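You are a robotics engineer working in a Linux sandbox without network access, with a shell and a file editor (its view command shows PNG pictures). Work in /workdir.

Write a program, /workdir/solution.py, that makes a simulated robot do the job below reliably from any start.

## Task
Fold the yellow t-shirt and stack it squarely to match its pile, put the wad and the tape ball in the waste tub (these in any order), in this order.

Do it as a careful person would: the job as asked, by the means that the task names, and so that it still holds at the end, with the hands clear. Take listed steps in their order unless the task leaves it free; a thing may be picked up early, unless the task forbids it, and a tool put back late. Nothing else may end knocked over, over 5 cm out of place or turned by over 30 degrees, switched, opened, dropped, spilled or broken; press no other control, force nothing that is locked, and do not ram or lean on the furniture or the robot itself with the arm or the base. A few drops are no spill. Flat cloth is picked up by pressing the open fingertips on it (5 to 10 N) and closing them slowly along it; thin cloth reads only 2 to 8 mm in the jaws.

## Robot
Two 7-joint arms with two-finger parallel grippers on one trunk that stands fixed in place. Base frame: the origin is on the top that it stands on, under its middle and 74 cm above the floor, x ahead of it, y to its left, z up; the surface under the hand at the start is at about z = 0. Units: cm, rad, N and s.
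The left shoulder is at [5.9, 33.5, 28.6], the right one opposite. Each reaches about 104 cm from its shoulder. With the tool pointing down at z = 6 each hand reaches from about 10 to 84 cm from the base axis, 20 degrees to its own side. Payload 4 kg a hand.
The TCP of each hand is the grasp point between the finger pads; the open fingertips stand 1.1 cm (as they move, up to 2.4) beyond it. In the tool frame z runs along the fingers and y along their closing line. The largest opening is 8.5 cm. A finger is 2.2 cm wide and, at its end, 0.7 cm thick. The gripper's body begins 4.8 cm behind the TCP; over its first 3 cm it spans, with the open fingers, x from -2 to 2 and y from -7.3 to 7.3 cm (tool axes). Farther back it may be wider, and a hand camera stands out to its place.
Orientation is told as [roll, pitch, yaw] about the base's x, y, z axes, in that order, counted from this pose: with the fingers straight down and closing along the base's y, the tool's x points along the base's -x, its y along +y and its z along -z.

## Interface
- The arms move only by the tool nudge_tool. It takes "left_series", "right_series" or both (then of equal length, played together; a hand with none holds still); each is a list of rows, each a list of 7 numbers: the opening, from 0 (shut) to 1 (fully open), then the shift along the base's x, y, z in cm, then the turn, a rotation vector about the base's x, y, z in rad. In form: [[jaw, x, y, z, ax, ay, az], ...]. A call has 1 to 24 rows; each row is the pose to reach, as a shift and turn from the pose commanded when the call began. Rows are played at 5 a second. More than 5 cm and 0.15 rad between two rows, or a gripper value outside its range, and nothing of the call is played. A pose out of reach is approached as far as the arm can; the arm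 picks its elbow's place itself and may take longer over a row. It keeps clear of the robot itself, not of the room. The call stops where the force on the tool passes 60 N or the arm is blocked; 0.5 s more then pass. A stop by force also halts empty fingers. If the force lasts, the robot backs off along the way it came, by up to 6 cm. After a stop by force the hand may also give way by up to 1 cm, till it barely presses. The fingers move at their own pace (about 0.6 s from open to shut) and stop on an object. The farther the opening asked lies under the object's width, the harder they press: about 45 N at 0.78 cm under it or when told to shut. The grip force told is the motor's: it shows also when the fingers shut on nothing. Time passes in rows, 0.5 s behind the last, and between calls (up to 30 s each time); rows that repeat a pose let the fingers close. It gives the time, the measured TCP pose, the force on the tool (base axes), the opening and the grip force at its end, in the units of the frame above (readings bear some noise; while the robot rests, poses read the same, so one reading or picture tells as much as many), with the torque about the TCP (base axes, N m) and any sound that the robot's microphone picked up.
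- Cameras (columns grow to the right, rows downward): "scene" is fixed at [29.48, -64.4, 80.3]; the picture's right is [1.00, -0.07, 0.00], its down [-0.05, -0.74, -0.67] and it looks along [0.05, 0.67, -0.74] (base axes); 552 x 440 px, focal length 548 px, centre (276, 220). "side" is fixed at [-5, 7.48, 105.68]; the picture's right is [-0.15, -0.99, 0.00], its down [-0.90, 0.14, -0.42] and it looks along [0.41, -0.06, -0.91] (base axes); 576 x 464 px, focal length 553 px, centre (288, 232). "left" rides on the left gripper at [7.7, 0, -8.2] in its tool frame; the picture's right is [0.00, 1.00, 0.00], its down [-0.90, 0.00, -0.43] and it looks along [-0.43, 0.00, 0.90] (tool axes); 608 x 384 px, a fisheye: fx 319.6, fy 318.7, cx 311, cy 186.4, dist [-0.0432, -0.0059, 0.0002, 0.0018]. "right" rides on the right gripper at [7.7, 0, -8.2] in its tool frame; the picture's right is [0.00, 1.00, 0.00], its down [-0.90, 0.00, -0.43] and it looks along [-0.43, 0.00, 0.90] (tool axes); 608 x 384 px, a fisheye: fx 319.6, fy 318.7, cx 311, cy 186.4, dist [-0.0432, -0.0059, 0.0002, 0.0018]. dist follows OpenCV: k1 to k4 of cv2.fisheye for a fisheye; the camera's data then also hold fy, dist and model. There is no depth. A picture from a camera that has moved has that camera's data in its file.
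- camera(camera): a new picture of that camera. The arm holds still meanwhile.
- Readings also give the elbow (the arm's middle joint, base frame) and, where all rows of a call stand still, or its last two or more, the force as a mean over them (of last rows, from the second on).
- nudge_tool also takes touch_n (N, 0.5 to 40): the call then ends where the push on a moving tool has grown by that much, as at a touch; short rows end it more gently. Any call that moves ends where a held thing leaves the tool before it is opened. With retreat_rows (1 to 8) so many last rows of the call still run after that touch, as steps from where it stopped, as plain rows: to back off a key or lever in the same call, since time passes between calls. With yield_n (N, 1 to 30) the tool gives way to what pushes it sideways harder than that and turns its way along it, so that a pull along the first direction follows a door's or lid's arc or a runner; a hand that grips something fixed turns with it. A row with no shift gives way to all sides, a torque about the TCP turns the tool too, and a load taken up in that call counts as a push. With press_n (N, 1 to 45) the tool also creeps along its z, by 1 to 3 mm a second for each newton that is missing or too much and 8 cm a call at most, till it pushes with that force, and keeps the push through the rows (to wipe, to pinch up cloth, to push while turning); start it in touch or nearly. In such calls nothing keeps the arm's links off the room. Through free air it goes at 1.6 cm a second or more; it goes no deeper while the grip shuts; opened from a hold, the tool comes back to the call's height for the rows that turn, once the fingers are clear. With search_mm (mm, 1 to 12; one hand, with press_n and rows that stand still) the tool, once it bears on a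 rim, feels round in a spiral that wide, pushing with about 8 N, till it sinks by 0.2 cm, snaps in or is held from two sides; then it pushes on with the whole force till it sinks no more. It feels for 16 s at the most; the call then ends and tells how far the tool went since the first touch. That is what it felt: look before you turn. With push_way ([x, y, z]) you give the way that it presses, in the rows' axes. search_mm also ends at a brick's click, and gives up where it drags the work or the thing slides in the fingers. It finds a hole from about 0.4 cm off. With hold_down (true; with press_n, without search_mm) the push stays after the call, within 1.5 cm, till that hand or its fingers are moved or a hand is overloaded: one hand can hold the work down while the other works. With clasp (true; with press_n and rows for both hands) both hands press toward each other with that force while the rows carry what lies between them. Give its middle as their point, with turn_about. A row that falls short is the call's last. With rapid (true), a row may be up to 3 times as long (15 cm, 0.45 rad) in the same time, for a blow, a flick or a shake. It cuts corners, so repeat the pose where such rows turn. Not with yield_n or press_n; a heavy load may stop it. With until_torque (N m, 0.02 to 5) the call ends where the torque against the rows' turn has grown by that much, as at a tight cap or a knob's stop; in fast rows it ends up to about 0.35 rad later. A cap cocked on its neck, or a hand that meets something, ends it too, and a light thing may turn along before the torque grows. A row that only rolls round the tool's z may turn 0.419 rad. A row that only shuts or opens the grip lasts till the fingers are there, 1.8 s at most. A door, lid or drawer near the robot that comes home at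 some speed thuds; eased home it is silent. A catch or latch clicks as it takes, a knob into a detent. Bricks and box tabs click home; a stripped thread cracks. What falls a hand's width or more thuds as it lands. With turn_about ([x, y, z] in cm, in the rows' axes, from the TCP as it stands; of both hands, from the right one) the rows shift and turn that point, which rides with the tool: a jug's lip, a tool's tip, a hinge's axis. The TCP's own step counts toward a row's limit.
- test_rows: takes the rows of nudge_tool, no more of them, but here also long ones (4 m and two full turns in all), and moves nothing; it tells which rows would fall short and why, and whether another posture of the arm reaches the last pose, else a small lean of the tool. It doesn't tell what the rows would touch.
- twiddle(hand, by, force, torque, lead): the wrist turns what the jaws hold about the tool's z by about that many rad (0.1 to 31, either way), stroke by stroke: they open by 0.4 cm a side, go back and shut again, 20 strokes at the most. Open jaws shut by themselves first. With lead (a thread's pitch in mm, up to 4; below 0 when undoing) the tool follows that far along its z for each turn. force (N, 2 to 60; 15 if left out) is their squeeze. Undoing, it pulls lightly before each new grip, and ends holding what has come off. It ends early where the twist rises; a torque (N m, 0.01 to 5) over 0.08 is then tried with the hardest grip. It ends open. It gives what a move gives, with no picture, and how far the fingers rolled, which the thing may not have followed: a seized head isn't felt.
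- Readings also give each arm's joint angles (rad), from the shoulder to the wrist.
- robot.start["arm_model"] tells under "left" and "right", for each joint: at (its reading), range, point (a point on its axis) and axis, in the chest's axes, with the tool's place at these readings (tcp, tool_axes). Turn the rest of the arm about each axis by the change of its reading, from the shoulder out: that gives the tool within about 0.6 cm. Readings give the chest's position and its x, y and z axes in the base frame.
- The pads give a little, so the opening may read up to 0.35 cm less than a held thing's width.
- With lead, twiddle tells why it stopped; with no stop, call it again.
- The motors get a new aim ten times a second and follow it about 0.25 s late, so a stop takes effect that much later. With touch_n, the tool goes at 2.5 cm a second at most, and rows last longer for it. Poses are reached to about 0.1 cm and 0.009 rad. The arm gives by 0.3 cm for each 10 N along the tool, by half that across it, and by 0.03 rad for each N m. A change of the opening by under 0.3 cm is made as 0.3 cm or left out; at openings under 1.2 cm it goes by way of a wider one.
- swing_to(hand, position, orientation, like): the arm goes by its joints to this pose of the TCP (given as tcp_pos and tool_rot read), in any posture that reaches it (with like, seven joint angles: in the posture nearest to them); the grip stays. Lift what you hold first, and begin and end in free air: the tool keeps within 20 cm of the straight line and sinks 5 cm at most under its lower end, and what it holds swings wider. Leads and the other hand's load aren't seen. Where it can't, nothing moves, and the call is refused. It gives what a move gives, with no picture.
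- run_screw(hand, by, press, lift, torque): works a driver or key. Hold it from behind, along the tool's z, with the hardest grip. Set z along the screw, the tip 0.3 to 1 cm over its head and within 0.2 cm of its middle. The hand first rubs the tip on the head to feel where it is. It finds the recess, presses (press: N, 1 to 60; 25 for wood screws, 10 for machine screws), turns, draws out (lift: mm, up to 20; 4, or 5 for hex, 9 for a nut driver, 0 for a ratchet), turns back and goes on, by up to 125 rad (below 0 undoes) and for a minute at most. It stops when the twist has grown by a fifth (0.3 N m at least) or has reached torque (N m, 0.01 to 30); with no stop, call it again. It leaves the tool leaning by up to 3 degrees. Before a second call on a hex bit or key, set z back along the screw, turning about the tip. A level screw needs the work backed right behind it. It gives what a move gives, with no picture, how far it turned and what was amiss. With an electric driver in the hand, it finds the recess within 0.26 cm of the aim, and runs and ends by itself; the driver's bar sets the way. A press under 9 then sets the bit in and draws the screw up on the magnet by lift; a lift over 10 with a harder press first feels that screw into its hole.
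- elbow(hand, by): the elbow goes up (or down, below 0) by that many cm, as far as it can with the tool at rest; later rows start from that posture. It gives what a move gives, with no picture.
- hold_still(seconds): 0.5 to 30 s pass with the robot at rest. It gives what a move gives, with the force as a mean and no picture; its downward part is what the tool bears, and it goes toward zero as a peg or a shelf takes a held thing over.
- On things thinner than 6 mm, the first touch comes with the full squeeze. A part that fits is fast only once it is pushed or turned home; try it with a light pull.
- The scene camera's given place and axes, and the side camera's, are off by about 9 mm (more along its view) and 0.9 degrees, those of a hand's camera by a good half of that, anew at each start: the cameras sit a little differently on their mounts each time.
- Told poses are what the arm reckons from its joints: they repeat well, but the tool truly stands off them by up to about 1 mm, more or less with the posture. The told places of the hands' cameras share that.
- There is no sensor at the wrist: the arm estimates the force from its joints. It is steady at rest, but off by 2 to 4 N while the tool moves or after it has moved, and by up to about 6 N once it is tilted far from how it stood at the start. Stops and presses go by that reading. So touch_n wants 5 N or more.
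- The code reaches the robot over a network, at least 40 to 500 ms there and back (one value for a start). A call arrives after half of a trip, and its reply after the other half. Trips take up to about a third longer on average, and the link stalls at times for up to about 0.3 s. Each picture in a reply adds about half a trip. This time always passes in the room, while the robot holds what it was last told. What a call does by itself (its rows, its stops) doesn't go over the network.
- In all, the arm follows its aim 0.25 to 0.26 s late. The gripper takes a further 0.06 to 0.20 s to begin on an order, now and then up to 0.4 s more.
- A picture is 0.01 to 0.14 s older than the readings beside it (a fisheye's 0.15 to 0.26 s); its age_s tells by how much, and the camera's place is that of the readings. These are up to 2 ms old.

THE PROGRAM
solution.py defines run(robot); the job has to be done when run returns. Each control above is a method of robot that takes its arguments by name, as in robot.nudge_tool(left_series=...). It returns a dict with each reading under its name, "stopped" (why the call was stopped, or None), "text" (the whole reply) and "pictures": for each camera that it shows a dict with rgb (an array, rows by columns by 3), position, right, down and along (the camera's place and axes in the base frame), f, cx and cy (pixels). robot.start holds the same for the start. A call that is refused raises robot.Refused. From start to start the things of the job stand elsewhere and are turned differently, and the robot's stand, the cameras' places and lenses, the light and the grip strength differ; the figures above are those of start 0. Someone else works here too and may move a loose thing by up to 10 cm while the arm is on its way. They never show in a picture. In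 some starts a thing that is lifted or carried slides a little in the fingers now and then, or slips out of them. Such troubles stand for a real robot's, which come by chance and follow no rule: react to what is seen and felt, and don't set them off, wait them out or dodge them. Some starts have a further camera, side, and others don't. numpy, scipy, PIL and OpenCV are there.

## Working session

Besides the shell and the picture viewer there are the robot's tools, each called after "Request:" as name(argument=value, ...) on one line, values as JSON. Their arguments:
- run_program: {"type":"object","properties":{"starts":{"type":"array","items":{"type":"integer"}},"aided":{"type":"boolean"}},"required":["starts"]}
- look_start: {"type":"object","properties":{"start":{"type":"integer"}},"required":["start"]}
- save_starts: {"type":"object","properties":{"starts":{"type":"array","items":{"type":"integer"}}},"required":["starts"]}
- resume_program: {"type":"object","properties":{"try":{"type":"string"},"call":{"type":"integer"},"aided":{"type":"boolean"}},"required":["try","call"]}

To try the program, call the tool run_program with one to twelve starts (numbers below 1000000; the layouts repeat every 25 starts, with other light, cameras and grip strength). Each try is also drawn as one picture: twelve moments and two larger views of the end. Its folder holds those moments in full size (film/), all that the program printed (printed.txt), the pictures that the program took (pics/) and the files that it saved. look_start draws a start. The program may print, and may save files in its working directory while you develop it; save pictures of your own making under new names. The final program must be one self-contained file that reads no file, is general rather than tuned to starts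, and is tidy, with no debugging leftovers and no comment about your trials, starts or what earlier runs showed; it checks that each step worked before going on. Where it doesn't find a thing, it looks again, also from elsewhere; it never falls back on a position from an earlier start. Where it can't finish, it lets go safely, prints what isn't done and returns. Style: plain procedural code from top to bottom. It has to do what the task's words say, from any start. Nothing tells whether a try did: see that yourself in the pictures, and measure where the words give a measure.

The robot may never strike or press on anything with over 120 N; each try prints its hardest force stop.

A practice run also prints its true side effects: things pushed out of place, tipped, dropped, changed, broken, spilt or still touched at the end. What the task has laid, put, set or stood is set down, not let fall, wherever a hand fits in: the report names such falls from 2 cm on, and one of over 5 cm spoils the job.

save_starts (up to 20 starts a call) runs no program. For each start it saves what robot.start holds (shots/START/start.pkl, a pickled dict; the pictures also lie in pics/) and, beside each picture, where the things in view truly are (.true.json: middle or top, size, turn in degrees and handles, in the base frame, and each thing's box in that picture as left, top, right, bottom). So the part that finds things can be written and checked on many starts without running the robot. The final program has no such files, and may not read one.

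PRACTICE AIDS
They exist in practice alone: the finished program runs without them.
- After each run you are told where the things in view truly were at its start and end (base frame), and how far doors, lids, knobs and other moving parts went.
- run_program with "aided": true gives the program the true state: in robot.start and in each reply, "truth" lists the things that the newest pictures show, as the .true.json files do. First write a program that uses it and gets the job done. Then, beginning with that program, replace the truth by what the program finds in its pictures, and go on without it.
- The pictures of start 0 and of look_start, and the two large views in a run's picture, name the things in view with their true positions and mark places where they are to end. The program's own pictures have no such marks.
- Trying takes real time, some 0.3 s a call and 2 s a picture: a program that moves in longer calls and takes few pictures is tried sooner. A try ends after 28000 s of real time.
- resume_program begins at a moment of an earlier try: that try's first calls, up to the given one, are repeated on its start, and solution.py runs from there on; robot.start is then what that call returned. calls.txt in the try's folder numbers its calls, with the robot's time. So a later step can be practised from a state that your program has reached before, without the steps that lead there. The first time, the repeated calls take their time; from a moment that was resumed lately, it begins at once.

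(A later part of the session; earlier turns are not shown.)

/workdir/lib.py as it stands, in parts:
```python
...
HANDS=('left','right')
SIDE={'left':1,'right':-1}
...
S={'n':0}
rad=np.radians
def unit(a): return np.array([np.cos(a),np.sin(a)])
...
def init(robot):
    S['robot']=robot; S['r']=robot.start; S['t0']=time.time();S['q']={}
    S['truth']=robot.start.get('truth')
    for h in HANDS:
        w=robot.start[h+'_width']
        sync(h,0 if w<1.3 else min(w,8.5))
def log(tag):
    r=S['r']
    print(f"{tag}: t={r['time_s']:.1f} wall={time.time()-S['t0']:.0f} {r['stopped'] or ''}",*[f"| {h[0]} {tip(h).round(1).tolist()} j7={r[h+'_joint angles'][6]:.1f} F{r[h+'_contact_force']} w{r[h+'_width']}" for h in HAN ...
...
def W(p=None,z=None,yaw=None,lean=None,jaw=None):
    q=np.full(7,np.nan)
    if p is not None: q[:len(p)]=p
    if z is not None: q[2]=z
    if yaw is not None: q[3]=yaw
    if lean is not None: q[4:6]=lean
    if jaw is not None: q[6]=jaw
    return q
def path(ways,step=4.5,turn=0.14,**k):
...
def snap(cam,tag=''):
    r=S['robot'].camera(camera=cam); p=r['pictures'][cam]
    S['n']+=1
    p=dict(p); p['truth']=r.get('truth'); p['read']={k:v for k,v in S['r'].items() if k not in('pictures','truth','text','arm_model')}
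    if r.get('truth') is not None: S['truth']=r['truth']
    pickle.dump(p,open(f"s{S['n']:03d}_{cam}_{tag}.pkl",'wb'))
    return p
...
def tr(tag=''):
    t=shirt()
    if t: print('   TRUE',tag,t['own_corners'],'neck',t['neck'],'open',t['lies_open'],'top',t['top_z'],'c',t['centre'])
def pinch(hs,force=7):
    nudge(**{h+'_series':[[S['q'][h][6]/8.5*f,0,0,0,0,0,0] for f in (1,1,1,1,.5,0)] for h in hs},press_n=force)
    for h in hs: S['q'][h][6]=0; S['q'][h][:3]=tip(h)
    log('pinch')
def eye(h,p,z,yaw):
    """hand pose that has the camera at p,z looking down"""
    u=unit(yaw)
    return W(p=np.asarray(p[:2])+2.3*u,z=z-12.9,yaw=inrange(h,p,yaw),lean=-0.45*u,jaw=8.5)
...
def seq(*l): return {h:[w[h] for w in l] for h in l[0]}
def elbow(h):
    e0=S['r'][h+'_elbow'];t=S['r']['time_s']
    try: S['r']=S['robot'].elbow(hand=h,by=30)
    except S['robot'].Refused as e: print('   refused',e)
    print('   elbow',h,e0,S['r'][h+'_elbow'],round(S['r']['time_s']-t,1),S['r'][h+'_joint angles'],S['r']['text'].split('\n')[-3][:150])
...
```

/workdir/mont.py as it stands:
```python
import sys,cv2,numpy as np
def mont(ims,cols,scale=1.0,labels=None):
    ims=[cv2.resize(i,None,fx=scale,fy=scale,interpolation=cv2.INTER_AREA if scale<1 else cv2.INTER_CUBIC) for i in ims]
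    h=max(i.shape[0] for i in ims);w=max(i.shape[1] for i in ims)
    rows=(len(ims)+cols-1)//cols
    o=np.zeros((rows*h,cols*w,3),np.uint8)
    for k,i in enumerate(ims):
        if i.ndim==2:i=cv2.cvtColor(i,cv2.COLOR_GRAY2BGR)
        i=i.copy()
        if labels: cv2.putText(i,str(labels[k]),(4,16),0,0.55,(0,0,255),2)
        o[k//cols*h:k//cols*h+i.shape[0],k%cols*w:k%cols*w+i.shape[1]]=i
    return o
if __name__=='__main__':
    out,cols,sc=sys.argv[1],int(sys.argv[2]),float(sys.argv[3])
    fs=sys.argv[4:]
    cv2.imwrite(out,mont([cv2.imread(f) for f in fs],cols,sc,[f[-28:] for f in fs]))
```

View /workdir/v/a.png

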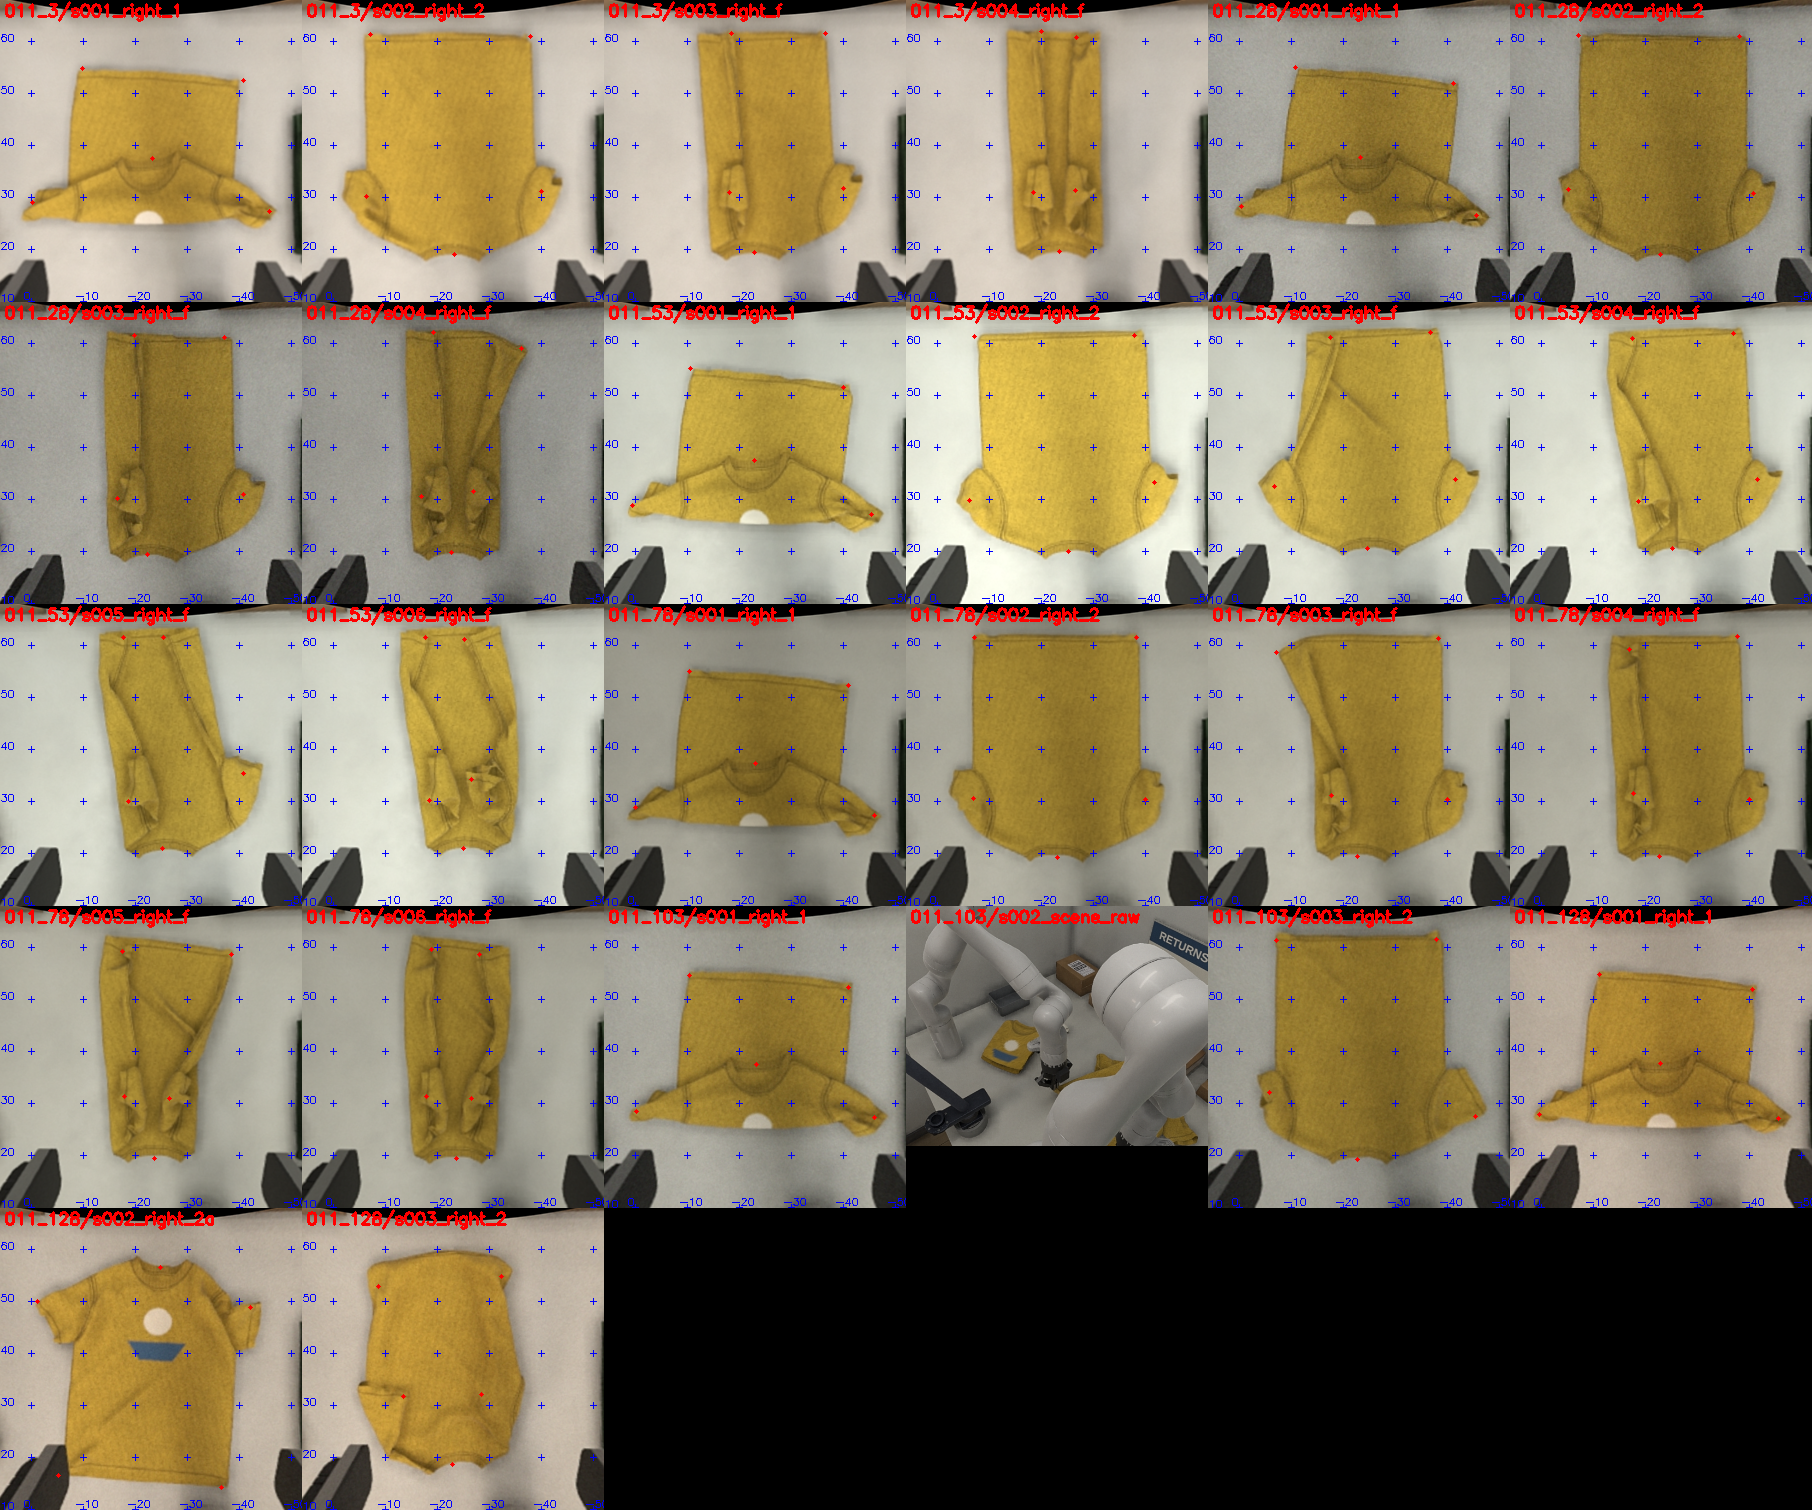

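```bash
cd /workdir && cp solution.py exp_fold.py && cat > solution.py <<'E'
import sys,os
sys.path.insert(0,'/workdir')
from lib import *
def look(tag,c=[35,-22],z=55):
    path({'left':[W([45,20],25,lean=0)],'right':[eye('right',c,z,rad(180))]});log('look')
    snap('right',tag);tr()
def pair(c,a,half,z,tilt=0,**k):
    return {h:W(p=np.array(c)+SIDE[h]*half*unit(a+np.pi/2),z=z,yaw=a+SIDE[h]*rad(270),lean=-SIDE[h]*.3*unit(a+np.pi/2)+tilt*unit(a),**k) for h in HANDS}
def release(hs):
    path({h:[W(jaw=3.5),W(z=S['q'][h][2]+3),W(z=S['q'][h][2]+12)] for h in hs});log('rel')
def run(robot):
    init(robot)
    path(seq(pair([60.2,-22.2],0,16,14,jaw=3)))
    for h in HANDS: elbow(h)
    path(seq(pair([60.2,-22.2],0,6.3,8,jaw=3),pair([60.2,-22.2],0,6.3,1.2)));log('down')
    pinch(HANDS)
    path(seq(*[pair([x,-22.5],0,6.3,z) for x,z in((57,6),(50,11),(41,13),(32,10),(26,5),(22.5,1.8))]),3);log('half')
    release(HANDS);look('h',[32,-22],40)
    path(seq(pair([22,-22.6],0,16,14,jaw=4)))
    for h in HANDS: elbow(h)
    path(seq(pair([21.7,-22.6],0,6.3,8,-.1,jaw=4),pair([21.7,-22.6],0,6.3,1.5,-.1)));log('down')
    snap('left','raw');snap('right','raw')
    pinch(HANDS,9)
    snap('left','raw');snap('right','raw')
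    path(seq(pair([27,-22.5],0,6.3,12),pair([36,-22.5],0,6.3,22),pair([36,-22.5],0,6.3,30)),3);log('up');snap('scene','raw');tr()
    a=rad(30);c=np.array([27.2,19.1]);u=unit(a)
    path(seq(pair(c-11.5*u,a,6.3,30)),3);log('over');snap('side','raw');tr()
    path(seq(*[pair(c+s*u,a,6.3,z) for s,z in((-11.5,24),(-8,21.5),(-2,17),(3,12),(8,5.5))]),2.5);log('put')
    release(HANDS)
    path({'right':[W([40,-15],25,lean=0)],'left':[eye('left',c,36,rad(180))]});log('look')
    snap('left','p');tr();snap('side','raw')
E
```

```text
(no output)
```

Request:
resume_program(try="011_start3", call=40, aided=true)

```text
start 3: the program ran to its end; ended at 183 s after 27 calls; force stops 0; side effects: none; picture: runs/012_start3/film.png
truly, at the start (base frame, cm): yellow t-shirt middle [43.6, -28.7, 3.2], its own corners (two of the hem, then the upper outer ends) [[35.9, -30.6, 0.1], [42.9, -28.5, 0.1], [50.2, -37.6, 0.1], [36.8, -22.2, 0.1]], the middle of its top edge [52.3, -29.5, 0.5], 20% lying open; wad middle [47.8, 14.3, 1.8], turned 6.0 degrees; waste tub top [38.0, 42.7, 0.4], turned -90.0 degrees; tape ball middle [53.4, 29.9, 1.7], turned 92.0 degrees; waste tub middle [38.0, 42.7, 3.0], turned -90.0 degrees; folded yellow t-shirt middle [27.2, 19.1, 3.1], turned -60.0 degrees; returned parcel middle [72.6, -18.0, 3.8], turned -89.0 degrees; folded yellow t-shirt middle [26.8, 18.9, 1.0], turned -62.0 degrees; returned parcel middle [72.6, 37.0, 5.0], turned -88.0 degrees; returned parcel middle [72.6, 10.0, 3.0], turned -91.0 degrees
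truly, at the end (base frame, cm): yellow t-shirt middle [21.6, 13.3, 3.8], its own corners (two of the hem, then the upper outer ends) [[34.6, 25.6, 7.1], [37.3, 18.4, 6.5], [20.0, 6.9, 4.0], [13.7, 10.6, 1.9]], the middle of its top edge [14.2, -0.9, 0.2], 41% lying open; wad middle [47.8, 14.3, 1.8], turned 6.0 degrees; waste tub top [38.0, 42.7, 0.4], turned -90.0 degrees; tape ball middle [53.4, 29.9, 1.7], turned 92.0 degrees; folded yellow t-shirt middle [27.2, 19.1, 3.1], turned -60.0 degrees; folded yellow t-shirt middle [26.8, 18.9, 1.0], turned -62.0 degrees; waste tub middle [38.0, 42.7, 3.0], turned -90.0 degrees; returned parcel middle [72.6, -18.0, 3.8], turned -89.0 degrees
```

```bash
cd /workdir; d=$(ls -d runs/*|tail -1); grep -v elbow $d/log.txt | cut -c1-200 ; python3 ov.py 5,55,-38,38 6 4 $d/s00*.pkl
```

```text
down: t=132.4 wall=14  | l [60.2, -15.9, 1.2] j7=-2.0 F[0.4, -1.0, -1.1] w2.99 | r [60.3, -28.5, 1.3] j7=-1.0 F[0.0, -0.3, -0.6] w2.97
pinch: t=139.2 wall=65  | l [60.4, -16.5, 0.6] j7=-2.0 F[-0.4, 0.9, 8.0] w0.64 | r [60.3, -28.2, 0.7] j7=-1.0 F[0.0, 1.2, 7.4] w0.29
half: t=143.6 wall=125  | l [22.4, -16.2, 1.3] j7=-2.2 F[1.0, -0.4, 5.3] w0.4 | r [22.4, -28.8, 1.4] j7=-0.9 F[0.4, 0.9, 1.6] w0.29
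rel: t=145.1 wall=136  | l [22.4, -16.0, 13.5] j7=-2.4 F[0.1, -1.2, -0.2] w3.52 | r [22.5, -28.9, 13.7] j7=-1.2 F[-0.3, 1.1, -1.0] w3.48
look: t=148.8 wall=140  | l [45.1, 19.9, 25.0] j7=-1.7 F[-0.2, -1.0, -0.1] w3.52 | r [29.7, -22.0, 27.0] j7=-0.8 F[-0.4, -0.5, 1.0] w8.51
   TRUE  [[19.5, -21.4, 1.7], [23.4, -27.6, 3.5], [30.5, -25.8, 1.4], [28.2, -18.2, 1.7]] neck [18.6, -25.2, 0.2] open 0.26 top 4.8 c [29.8, -22.3, 1.4]
down: t=157.1 wall=152  | l [21.8, -16.2, 1.5] j7=-2.2 F[0.5, -0.7, 0.5] w4.11 | r [21.6, -28.8, 1.6] j7=-0.7 F[0.1, 1.8, 3.6] w4.16
pinch: t=164.4 wall=209  | l [21.8, -16.7, 0.8] j7=-2.1 F[-0.7, 0.7, 9.6] w0.48 | r [21.4, -28.7, 0.9] j7=-0.6 F[2.0, 0.2, 7.2] w0.29
up: t=167.8 wall=226  | l [35.8, -16.1, 29.5] j7=-2.3 F[0.2, -0.3, -0.9] w0.44 | r [36.0, -28.8, 29.8] j7=-1.3 F[0.6, 0.0, -1.6] w0.29
   TRUE  [[33.1, -20.1, 31.8], [36.0, -27.5, 30.6], [29.4, -25.5, 2.4], [26.2, -18.1, 3.4]] neck [18.1, -25.2, 0.2] open 0.24 top 32.3 c [30.8, -22.4, 10.4]
over: t=171.3 wall=243  | l [14.1, 18.8, 30.0] j7=-3.1 F[0.1, -2.0, -0.4] w0.4 | r [20.4, 7.9, 29.9] j7=-2.0 F[0.4, -0.4, -0.5] w0.29
   TRUE  [[13.4, 13.6, 31.1], [19.7, 9.1, 30.8], [20.5, 6.6, 4.3], [13.1, 8.9, 3.9]] neck [14.7, -1.3, 0.2] open 0.21 top 32.1 c [17.6, 9.9, 11.1]
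put: t=175.9 wall=277  | l [31.0, 28.6, 5.5] j7=-1.5 F[-0.8, -0.7, 0.0] w0.4 | r [37.3, 17.7, 5.6] j7=-1.6 F[-1.6, 0.5, 0.4] w0.29
rel: t=178.1 wall=284  | l [31.0, 28.6, 17.5] j7=-1.8 F[0.0, -0.7, -0.9] w3.52 | r [37.3, 17.7, 17.4] j7=-1.7 F[-0.4, 1.2, 0.5] w3.48
look: t=182.6 wall=288  | l [24.8, 19.0, 23.1] j7=-1.1 F[-1.1, -0.8, 0.2] w8.51 | r [40.0, -15.0, 25.0] j7=-1.5 F[0.0, -1.6, -1.0] w3.48
   TRUE  [[34.6, 25.6, 7.1], [37.3, 18.4, 6.5], [20.0, 6.9, 4.0], [13.7, 10.6, 1.9]] neck [14.2, -0.9, 0.2] open 0.41 top 9.3 c [21.6, 13.3, 3.8]
```

View /workdir/v/a.png

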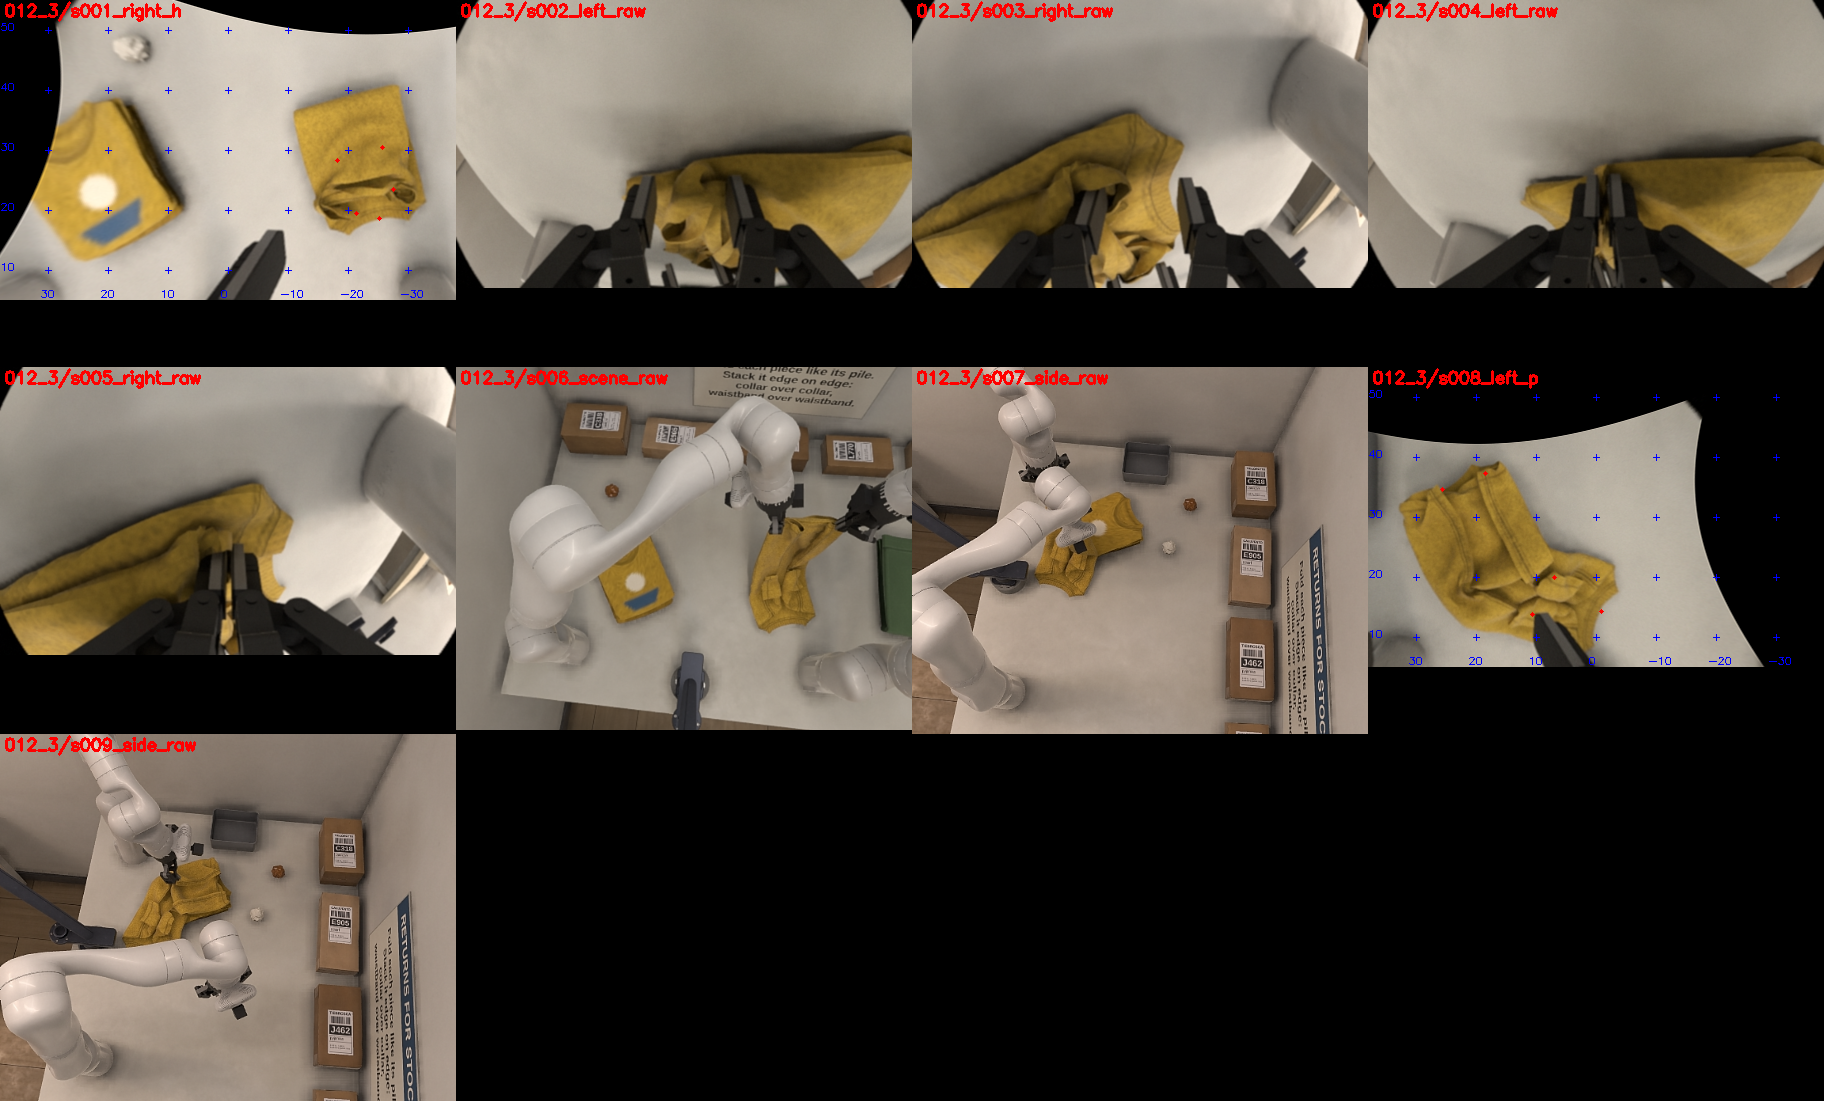

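```bash
cd /workdir && cat lib.py && echo ------- && cat exp_fold.py && echo ------ && cat solution.py
```

```text
import time, pickle
import numpy as np, cv2
from scipy.spatial.transform import Rotation as Rot
import builtins
def print(*a):
    with open('log.txt','a') as f: builtins.print(*a,file=f)
R0=np.diag([-1.,1.,-1.])
HANDS=('left','right')
SIDE={'left':1,'right':-1}
SHOULDER={'left':np.array([6.,33.,28.6]),'right':np.array([6.,-33.,28.6])}
TIP=2.4
S={'n':0}
rad=np.radians
def unit(a): return np.array([np.cos(a),np.sin(a)])
def ang(v): return np.arctan2(v[1],v[0])
def wrap(a): return (a+np.pi)%(2*np.pi)-np.pi
def xyz(p,z): return np.array([p[0],p[1],z],float)
def azim(h,p): return ang(np.asarray(p)[:2]-SHOULDER[h][:2])
def inrange(h,p,yaw):
    mid=azim(h,p)+SIDE[h]*np.pi
    return mid+wrap(yaw-mid)
def lean_rot(l): return Rot.from_rotvec([l[1],-l[0],0])
def full_lean(h,q):
    out=q[:2]-SHOULDER[h][:2];r=np.linalg.norm(out);out=out/r
    need=min(0.028*(np.hypot(r-22,q[2]+2)-47),1.1)
    most=(r-27+0.2*min(q[2],40))/33
    have=q[4:6]@out
    return q[4:6]+(max(need,min(have,most))-have)*out
def posture(h,q,swivel=0.0):
    """joint angles with the elbow up, swivelled to the arm's own side"""
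    p,r=tool(h,q);d=r.apply([0,0,-1.]);w=p-31*d-SHOULDER[h];D=np.clip(np.linalg.norm(w),15,73.4);u=w/np.linalg.norm(w)
    up=np.array([0,0,1.])-u[2]*u;up=Rot.from_rotvec(-SIDE[h]*swivel*u).apply(up/np.linalg.norm(up))
    a=np.arccos((D*D+42.1**2-31.4**2)/(2*D*42.1));e=np.cos(a)*u+np.sin(a)*up
    f=w-42.1*e;f/=np.linalg.norm(f);n=np.cross(up,u)
    j=Rot.from_matrix(np.c_[np.cross(n,e),n,e]).as_euler('ZYZ')
    k=Rot.from_matrix(np.c_[np.cross(n,f),n,f].T@r.as_matrix()@R0).as_euler('ZYZ')
    s=-SIDE[h]
    return np.array([s*j[0],j[1],-s*j[2],np.arccos(e@f),-s*k[0],k[1],wrap(np.pi-s*k[2])])
def swing(h,w,swivel=0.2):
    q=np.where(np.isnan(w),S['q'][h],w);q[6]=S['q'][h][6]
    p,r=tool(h,q);like=posture(h,q,swivel)
    S['r']=S['robot'].swing_to(hand=h,position=p.tolist(),orientation=r.as_euler('xyz').tolist(),like=like.tolist())
    S['q'][h]=q
    print('   swing',like.round(2),S['r'][h+'_joint angles'],S['r'][h+'_elbow'])
def tool(h,q):
    r=lean_rot(full_lean(h,q))*Rot.from_rotvec([0,0,q[3]])
    return q[:3]-TIP*r.apply([0,0,-1.]),r
def pos(h): return np.array(S['r'][h+'_tcp_pos'],float)
def rot(h): return Rot.from_euler('xyz',S['r'][h+'_tool_rot'])
def tip(h): return pos(h)+TIP*rot(h).apply([0,0,-1.])
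def sync(h,jaw):
    r=rot(h);d=r.apply([0,0,-1.])
    l=d[:2]/max(np.hypot(*d[:2]),1e-9)*np.arccos(np.clip(-d[2],-1,1))
    yaw=(lean_rot(l).inv()*r).as_rotvec()[2]
    guess=azim(h,tip(h))+SIDE[h]*(np.pi-S['r'][h+'_joint angles'][6])
    S['q'][h]=np.r_[tip(h),guess+wrap(yaw-guess),l,jaw]
def init(robot):
    S['robot']=robot; S['r']=robot.start; S['t0']=time.time();S['q']={}
    S['truth']=robot.start.get('truth')
    for h in HANDS:
        w=robot.start[h+'_width']
        sync(h,0 if w<1.3 else min(w,8.5))
def log(tag):
    r=S['r']
    print(f"{tag}: t={r['time_s']:.1f} wall={time.time()-S['t0']:.0f} {r['stopped'] or ''}",*[f"| {h[0]} {tip(h).round(1).tolist()} j7={r[h+'_joint angles'][6]:.1f} F{r[h+'_contact_force']} w{r[h+'_width']}" for h in HANDS])
def nudge(**k):
    S['r']=S['robot'].nudge_tool(**k)
    S['bad']=bool(S['r']['stopped']) or 'out of reach' in S['r']['text']
    for l in S['r']['text'].split('\n'):
        if not(l.startswith(('left_','right_','chest','time_s')) or 'joints allow' in l): print('   !',l[:260])
    return S['r']
def W(p=None,z=None,yaw=None,lean=None,jaw=None):
    q=np.full(7,np.nan)
    if p is not None: q[:len(p)]=p
    if z is not None: q[2]=z
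    if yaw is not None: q[3]=yaw
    if lean is not None: q[4:6]=lean
    if jaw is not None: q[6]=jaw
    return q
def path(ways,step=4.5,turn=0.14,**k):
    cur={h:S['q'][h].copy() for h in ways}
    seq={h:[] for h in ways}
    for i in range(len(next(iter(ways.values())))):
        nx={h:np.where(np.isnan(ways[h][i]),cur[h],ways[h][i]) for h in ways}
        n=max(1,max(int(np.ceil(max(np.linalg.norm((nx[h]-cur[h])[:3])/step,np.linalg.norm((nx[h]-cur[h])[3:6])/turn))) for h in ways))
        last={h:tool(h,cur[h]) for h in ways};t=0
        while t<1-1e-9:
            dt=min(1/n,1-t)
            for _ in range(12):
                qs={h:cur[h]+(nx[h]-cur[h])*(t+dt) for h in ways}
                ts={h:tool(h,qs[h]) for h in ways}
                if all(np.linalg.norm(ts[h][0]-last[h][0])<=max(step,4.5)*1.02 and (ts[h][1]*last[h][1].inv()).magnitude()<=turn*1.02 for h in ways):break
                dt*=0.8
            t+=dt;last=ts
            for h in ways: seq[h].append((*ts[h],qs[h]))
        cur=nx
    return play(seq,**k)
def play(seq,**k):
    N=len(next(iter(seq.values())))
    base={h:(pos(h),rot(h)) for h in seq}
    m=3 if k.get('rapid') else 1
    if any(np.linalg.norm(seq[h][0][0]-base[h][0])>4.95*m or (seq[h][0][1]*base[h][1].inv()).magnitude()>0.149*m for h in seq):
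        for h in seq:
            p,r,q=seq[h][0]
            seq[h].insert(0,((p+base[h][0])/2,Rot.from_rotvec((r*base[h][1].inv()).as_rotvec()/2)*base[h][1],q))
        N+=1
    a=0
    while a<N:
        b=a+1
        while b<min(N,a+24) and all((seq[h][b][1]*base[h][1].inv()).magnitude()<2.65 for h in seq): b+=1
        args={h+'_series':[[float(np.clip(q[6]/8.5,0,1)),*map(float,p-base[h][0]),*map(float,(r*base[h][1].inv()).as_rotvec())] for p,r,q in seq[h][a:b]] for h in seq}
        nudge(**args,**k)
        for h in seq:
            base[h]=seq[h][b-1][:2]; S['q'][h]=seq[h][b-1][2].copy()
        if S['bad'] or any(np.linalg.norm(pos(h)-base[h][0])>1.5 for h in seq):
            for h in seq: sync(h,S['q'][h][6])
            print('   ! short');return False
        a=b
    return True
def go(h,step=4.5,**k): return path({h:[W(**k)]},step)
def snap(cam,tag=''):
    r=S['robot'].camera(camera=cam); p=r['pictures'][cam]
    S['n']+=1
    p=dict(p); p['truth']=r.get('truth'); p['read']={k:v for k,v in S['r'].items() if k not in('pictures','truth','text','arm_model')}
    if r.get('truth') is not None: S['truth']=r['truth']
    pickle.dump(p,open(f"s{S['n']:03d}_{cam}_{tag}.pkl",'wb'))
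    return p
def thing(n):
    for t in S.get('truth') or []:
        if t['name']==n and 'centre' in t: return t
def shirt(): return thing('yellow t-shirt')
def tr(tag=''):
    t=shirt()
    if t: print('   TRUE',tag,t['own_corners'],'neck',t['neck'],'open',t['lies_open'],'top',t['top_z'],'c',t['centre'])
def pinch(hs,force=7):
    nudge(**{h+'_series':[[S['q'][h][6]/8.5*f,0,0,0,0,0,0] for f in (1,1,1,1,.5,0)] for h in hs},press_n=force)
    for h in hs: S['q'][h][6]=0; S['q'][h][:3]=tip(h)
    log('pinch')
def eye(h,p,z,yaw):
    """hand pose that has the camera at p,z looking down"""
    u=unit(yaw)
    return W(p=np.asarray(p[:2])+2.3*u,z=z-12.9,yaw=inrange(h,p,yaw),lean=-0.45*u,jaw=8.5)
def project(cam,P):
    d=np.asarray(P,float)-cam['position']
    x,y,z=d@cam['right'],d@cam['down'],d@cam['along']
    if cam.get('model')=='fisheye':
        r=np.maximum(np.hypot(x,y),1e-9);t=np.arctan2(r,z);k=cam['dist']
        s=t*(1+k[0]*t**2+k[1]*t**4+k[2]*t**6+k[3]*t**8)/r
    else: s=1/np.maximum(z,1e-6)
    return np.stack([cam['cx']+cam['f']*x*s,cam['cy']+cam.get('fy',cam['f'])*y*s],-1)
def ortho(cam,x0,x1,y0,y1,z=0.2,ppc=8):
    X,Y=np.meshgrid(np.arange(x1,x0,-1/ppc),np.arange(y1,y0,-1/ppc),indexing='ij')
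    uv=project(cam,np.stack([X,Y,np.full_like(X,z)],-1)).astype(np.float32)
    return cv2.remap(np.ascontiguousarray(cam['rgb']),uv[...,0]-.5,uv[...,1]-.5,cv2.INTER_CUBIC)
def two(c,a,half,z,**k):
    return {h:W(p=np.array(c)+SIDE[h]*half*unit(a),z=z,**k) for h in HANDS}
def seq(*l): return {h:[w[h] for w in l] for h in l[0]}
def elbow(h):
    e0=S['r'][h+'_elbow'];t=S['r']['time_s']
    try: S['r']=S['robot'].elbow(hand=h,by=30)
    except S['robot'].Refused as e: print('   refused',e)
    print('   elbow',h,e0,S['r'][h+'_elbow'],round(S['r']['time_s']-t,1),S['r'][h+'_joint angles'],S['r']['text'].split('\n')[-3][:150])
def fastpinch(hs):
    z=0.05
    path({h:[W(z=z),W(z=z-.01),W(z=z+.03,jaw=2),W(z=z+.08,jaw=1),W(z=z+.12,jaw=0),W(z=z+.15),W(z=z+.18),W(z=z+.21)] for h in hs})
    log('fastpinch')
-------
import sys,os
sys.path.insert(0,'/workdir')
from lib import *
V=int(os.getcwd().split('start')[-1])//25%6
A=rad(90)
def look(tag):
    path({'left':[W([40,15],25,lean=0)],'right':[eye('right',[35,-22],55,rad(180))]});log('look')
    snap('right',tag);tr()
def grab(w):
    path({h:[W(w[h][0],12,w[h][1],0,3)] for h in w})
    for h in w: elbow(h)
    path({h:[W(w[h][0],12,w[h][1],0,3),W(z=0.7)] for h in w});log('down')
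    (fastpinch if V in(1,3) else pinch)(list(w))
def release(hs):
    path({h:[W(jaw=3),W(z=3),W(z=12)] for h in hs});log('rel')
def arc(p,q,tilt,n=6):
    d=(q-p)/np.linalg.norm(q-p);R=np.linalg.norm(q-p)/2
    return [W((p+q)/2-d*R*np.cos(t),0.3+0.8*R*np.sin(t)+0.7*t/np.pi,lean=-d*tilt*t/np.pi) for t in np.linspace(0,np.pi,n+1)[1:]]
def run(robot):
    init(robot)
    a=np.array([50.6,-36.2]);b=np.array([35.3,-21.8])
    print(S['r']['right_joint angles'])
    path({'right':[W(yaw=rad(-200))],'left':[W(yaw=rad(200))]},turn=.4);log('roll');print(S['r']['right_joint angles'])
    swing('right',W(a,16,rad(-240),0));swing('left',W(b,16,rad(280),0));log('a')
    path({h:[W(z=8,jaw=3),W(z=0.6)] for h in HANDS});log('down')
    (fastpinch if V in(1,3) else pinch)(HANDS)
    path({'right':[W([45,-40],20),W([50,-42],40,rad(-270))],'left':[W([40,-12],20),W([50,-1],40,rad(270))]},3);log('up')
    path(seq(two([50,-22],A,23.5,40),two([58,-22],A,23,36),two([58,-22],A,23,29),two([30,-22],A,23,4),two([27,-22],A,23,1)),3);log('laid')
    release(HANDS);look('1')
    c=np.array(shirt()['own_corners'])[:,:2]
    grab({'left':(c[0]+[-1,-1.5],rad(270)),'right':(c[1]+[-1,1.5],rad(-270))})
    if V<4:
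        path(seq(two([42,-23],A,14,24),two([30,-23],A,14,36),two([24,-23],A,14,48)),3.5);log('up')
    else:
        path(seq(two([42,-23],A,14,24),two([36,-23],A,14,46),two([58,-23],A,14,46),two([58,-23],A,14,42),two([26,-23],A,14,8)),3.5);log('up')
        if V==4:
            snap('scene','raw');tr()
            path(seq(two([45,-23],A,14,36),two([45,-23],A,14,46),two([24,-23],A,14,46)),3.5);log('up')
    if V<5:
        path(seq(two([19,-23],A,14,46),two([19,-23],A,14,42),two([55,-23],A,14,5),two([60,-23],A,14,1)),3);log('laid')
    else:
        path(seq(two([18,-23],A,14,1)),3);release(HANDS);look('2a')
        n=np.array(shirt()['neck'][:2])
        grab({'left':(n+[-2,9.5],rad(280)),'right':(n+[-2,-9.5],rad(-280))})
        path(seq(two([50,-23],A,9.5,24),two([56,-23],A,9.5,45),two([60,-23],A,9.5,43),two([60,-23],A,9.5,39),two([27,-23],A,9.5,5),two([21,-23],A,9.5,1)),3);log('laid')
    release(HANDS);look('2')
    if V>=4:return
    c=np.array(shirt()['own_corners'])[:,:2];m=(c[0]+c[1])/2;u=m-shirt()['neck'][:2];u/=np.linalg.norm(u);v=np.array([-u[1],u[0]])
    P=lambda s,w:m+(s-43.5)*u+w*v
    tilt=rad(30) if V in(1,2) else 0
    for sg,own,oth in((1,'left','right'),(-1,'right','left')):
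        hem=(P(41.5,sg*14.6),P(41.5,sg*4.8));slv=(P(10,sg*17),P(10,sg*2.6))
        if V<2:
            grab({own:(slv[0],rad(180*SIDE[own])),oth:(hem[0],rad(180*SIDE[oth]-(40 if oth=='left' else 0)))})
            path({own:arc(*slv,tilt),oth:arc(*hem,tilt)},3);log('fold');release(HANDS);look('f')
        else:
            for t in ((hem,slv) if V==2 else (slv,hem)):
                grab({'right':(t[0],rad(-180))})
                path({'right':arc(*t,tilt)},3);log('fold');release(['right']);look('f')
------
import sys,os
sys.path.insert(0,'/workdir')
from lib import *
def look(tag,c=[35,-22],z=55):
    path({'left':[W([45,20],25,lean=0)],'right':[eye('right',c,z,rad(180))]});log('look')
    snap('right',tag);tr()
def pair(c,a,half,z,tilt=0,**k):
    return {h:W(p=np.array(c)+SIDE[h]*half*unit(a+np.pi/2),z=z,yaw=a+SIDE[h]*rad(270),lean=-SIDE[h]*.3*unit(a+np.pi/2)+tilt*unit(a),**k) for h in HANDS}
def release(hs):
    path({h:[W(jaw=3.5),W(z=S['q'][h][2]+3),W(z=S['q'][h][2]+12)] for h in hs});log('rel')
def run(robot):
    init(robot)
    path(seq(pair([60.2,-22.2],0,16,14,jaw=3)))
    for h in HANDS: elbow(h)
    path(seq(pair([60.2,-22.2],0,6.3,8,jaw=3),pair([60.2,-22.2],0,6.3,1.2)));log('down')
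    pinch(HANDS)
    path(seq(*[pair([x,-22.5],0,6.3,z) for x,z in((57,6),(50,11),(41,13),(32,10),(26,5),(22.5,1.8))]),3);log('half')
    release(HANDS);look('h',[32,-22],40)
    path(seq(pair([22,-22.6],0,16,14,jaw=4)))
    for h in HANDS: elbow(h)
    path(seq(pair([21.7,-22.6],0,6.3,8,-.1,jaw=4),pair([21.7,-22.6],0,6.3,1.5,-.1)));log('down')
    snap('left','raw');snap('right','raw')
    pinch(HANDS,9)
    snap('left','raw');snap('right','raw')
    path(seq(pair([27,-22.5],0,6.3,12),pair([36,-22.5],0,6.3,22),pair([36,-22.5],0,6.3,30)),3);log('up');snap('scene','raw');tr()
    a=rad(30);c=np.array([27.2,19.1]);u=unit(a)
    path(seq(pair(c-11.5*u,a,6.3,30)),3);log('over');snap('side','raw');tr()
    path(seq(*[pair(c+s*u,a,6.3,z) for s,z in((-11.5,24),(-8,21.5),(-2,17),(3,12),(8,5.5))]),2.5);log('put')
    release(HANDS)
    path({'right':[W([40,-15],25,lean=0)],'left':[eye('left',c,36,rad(180))]});log('look')
    snap('left','p');tr();snap('side','raw')
```

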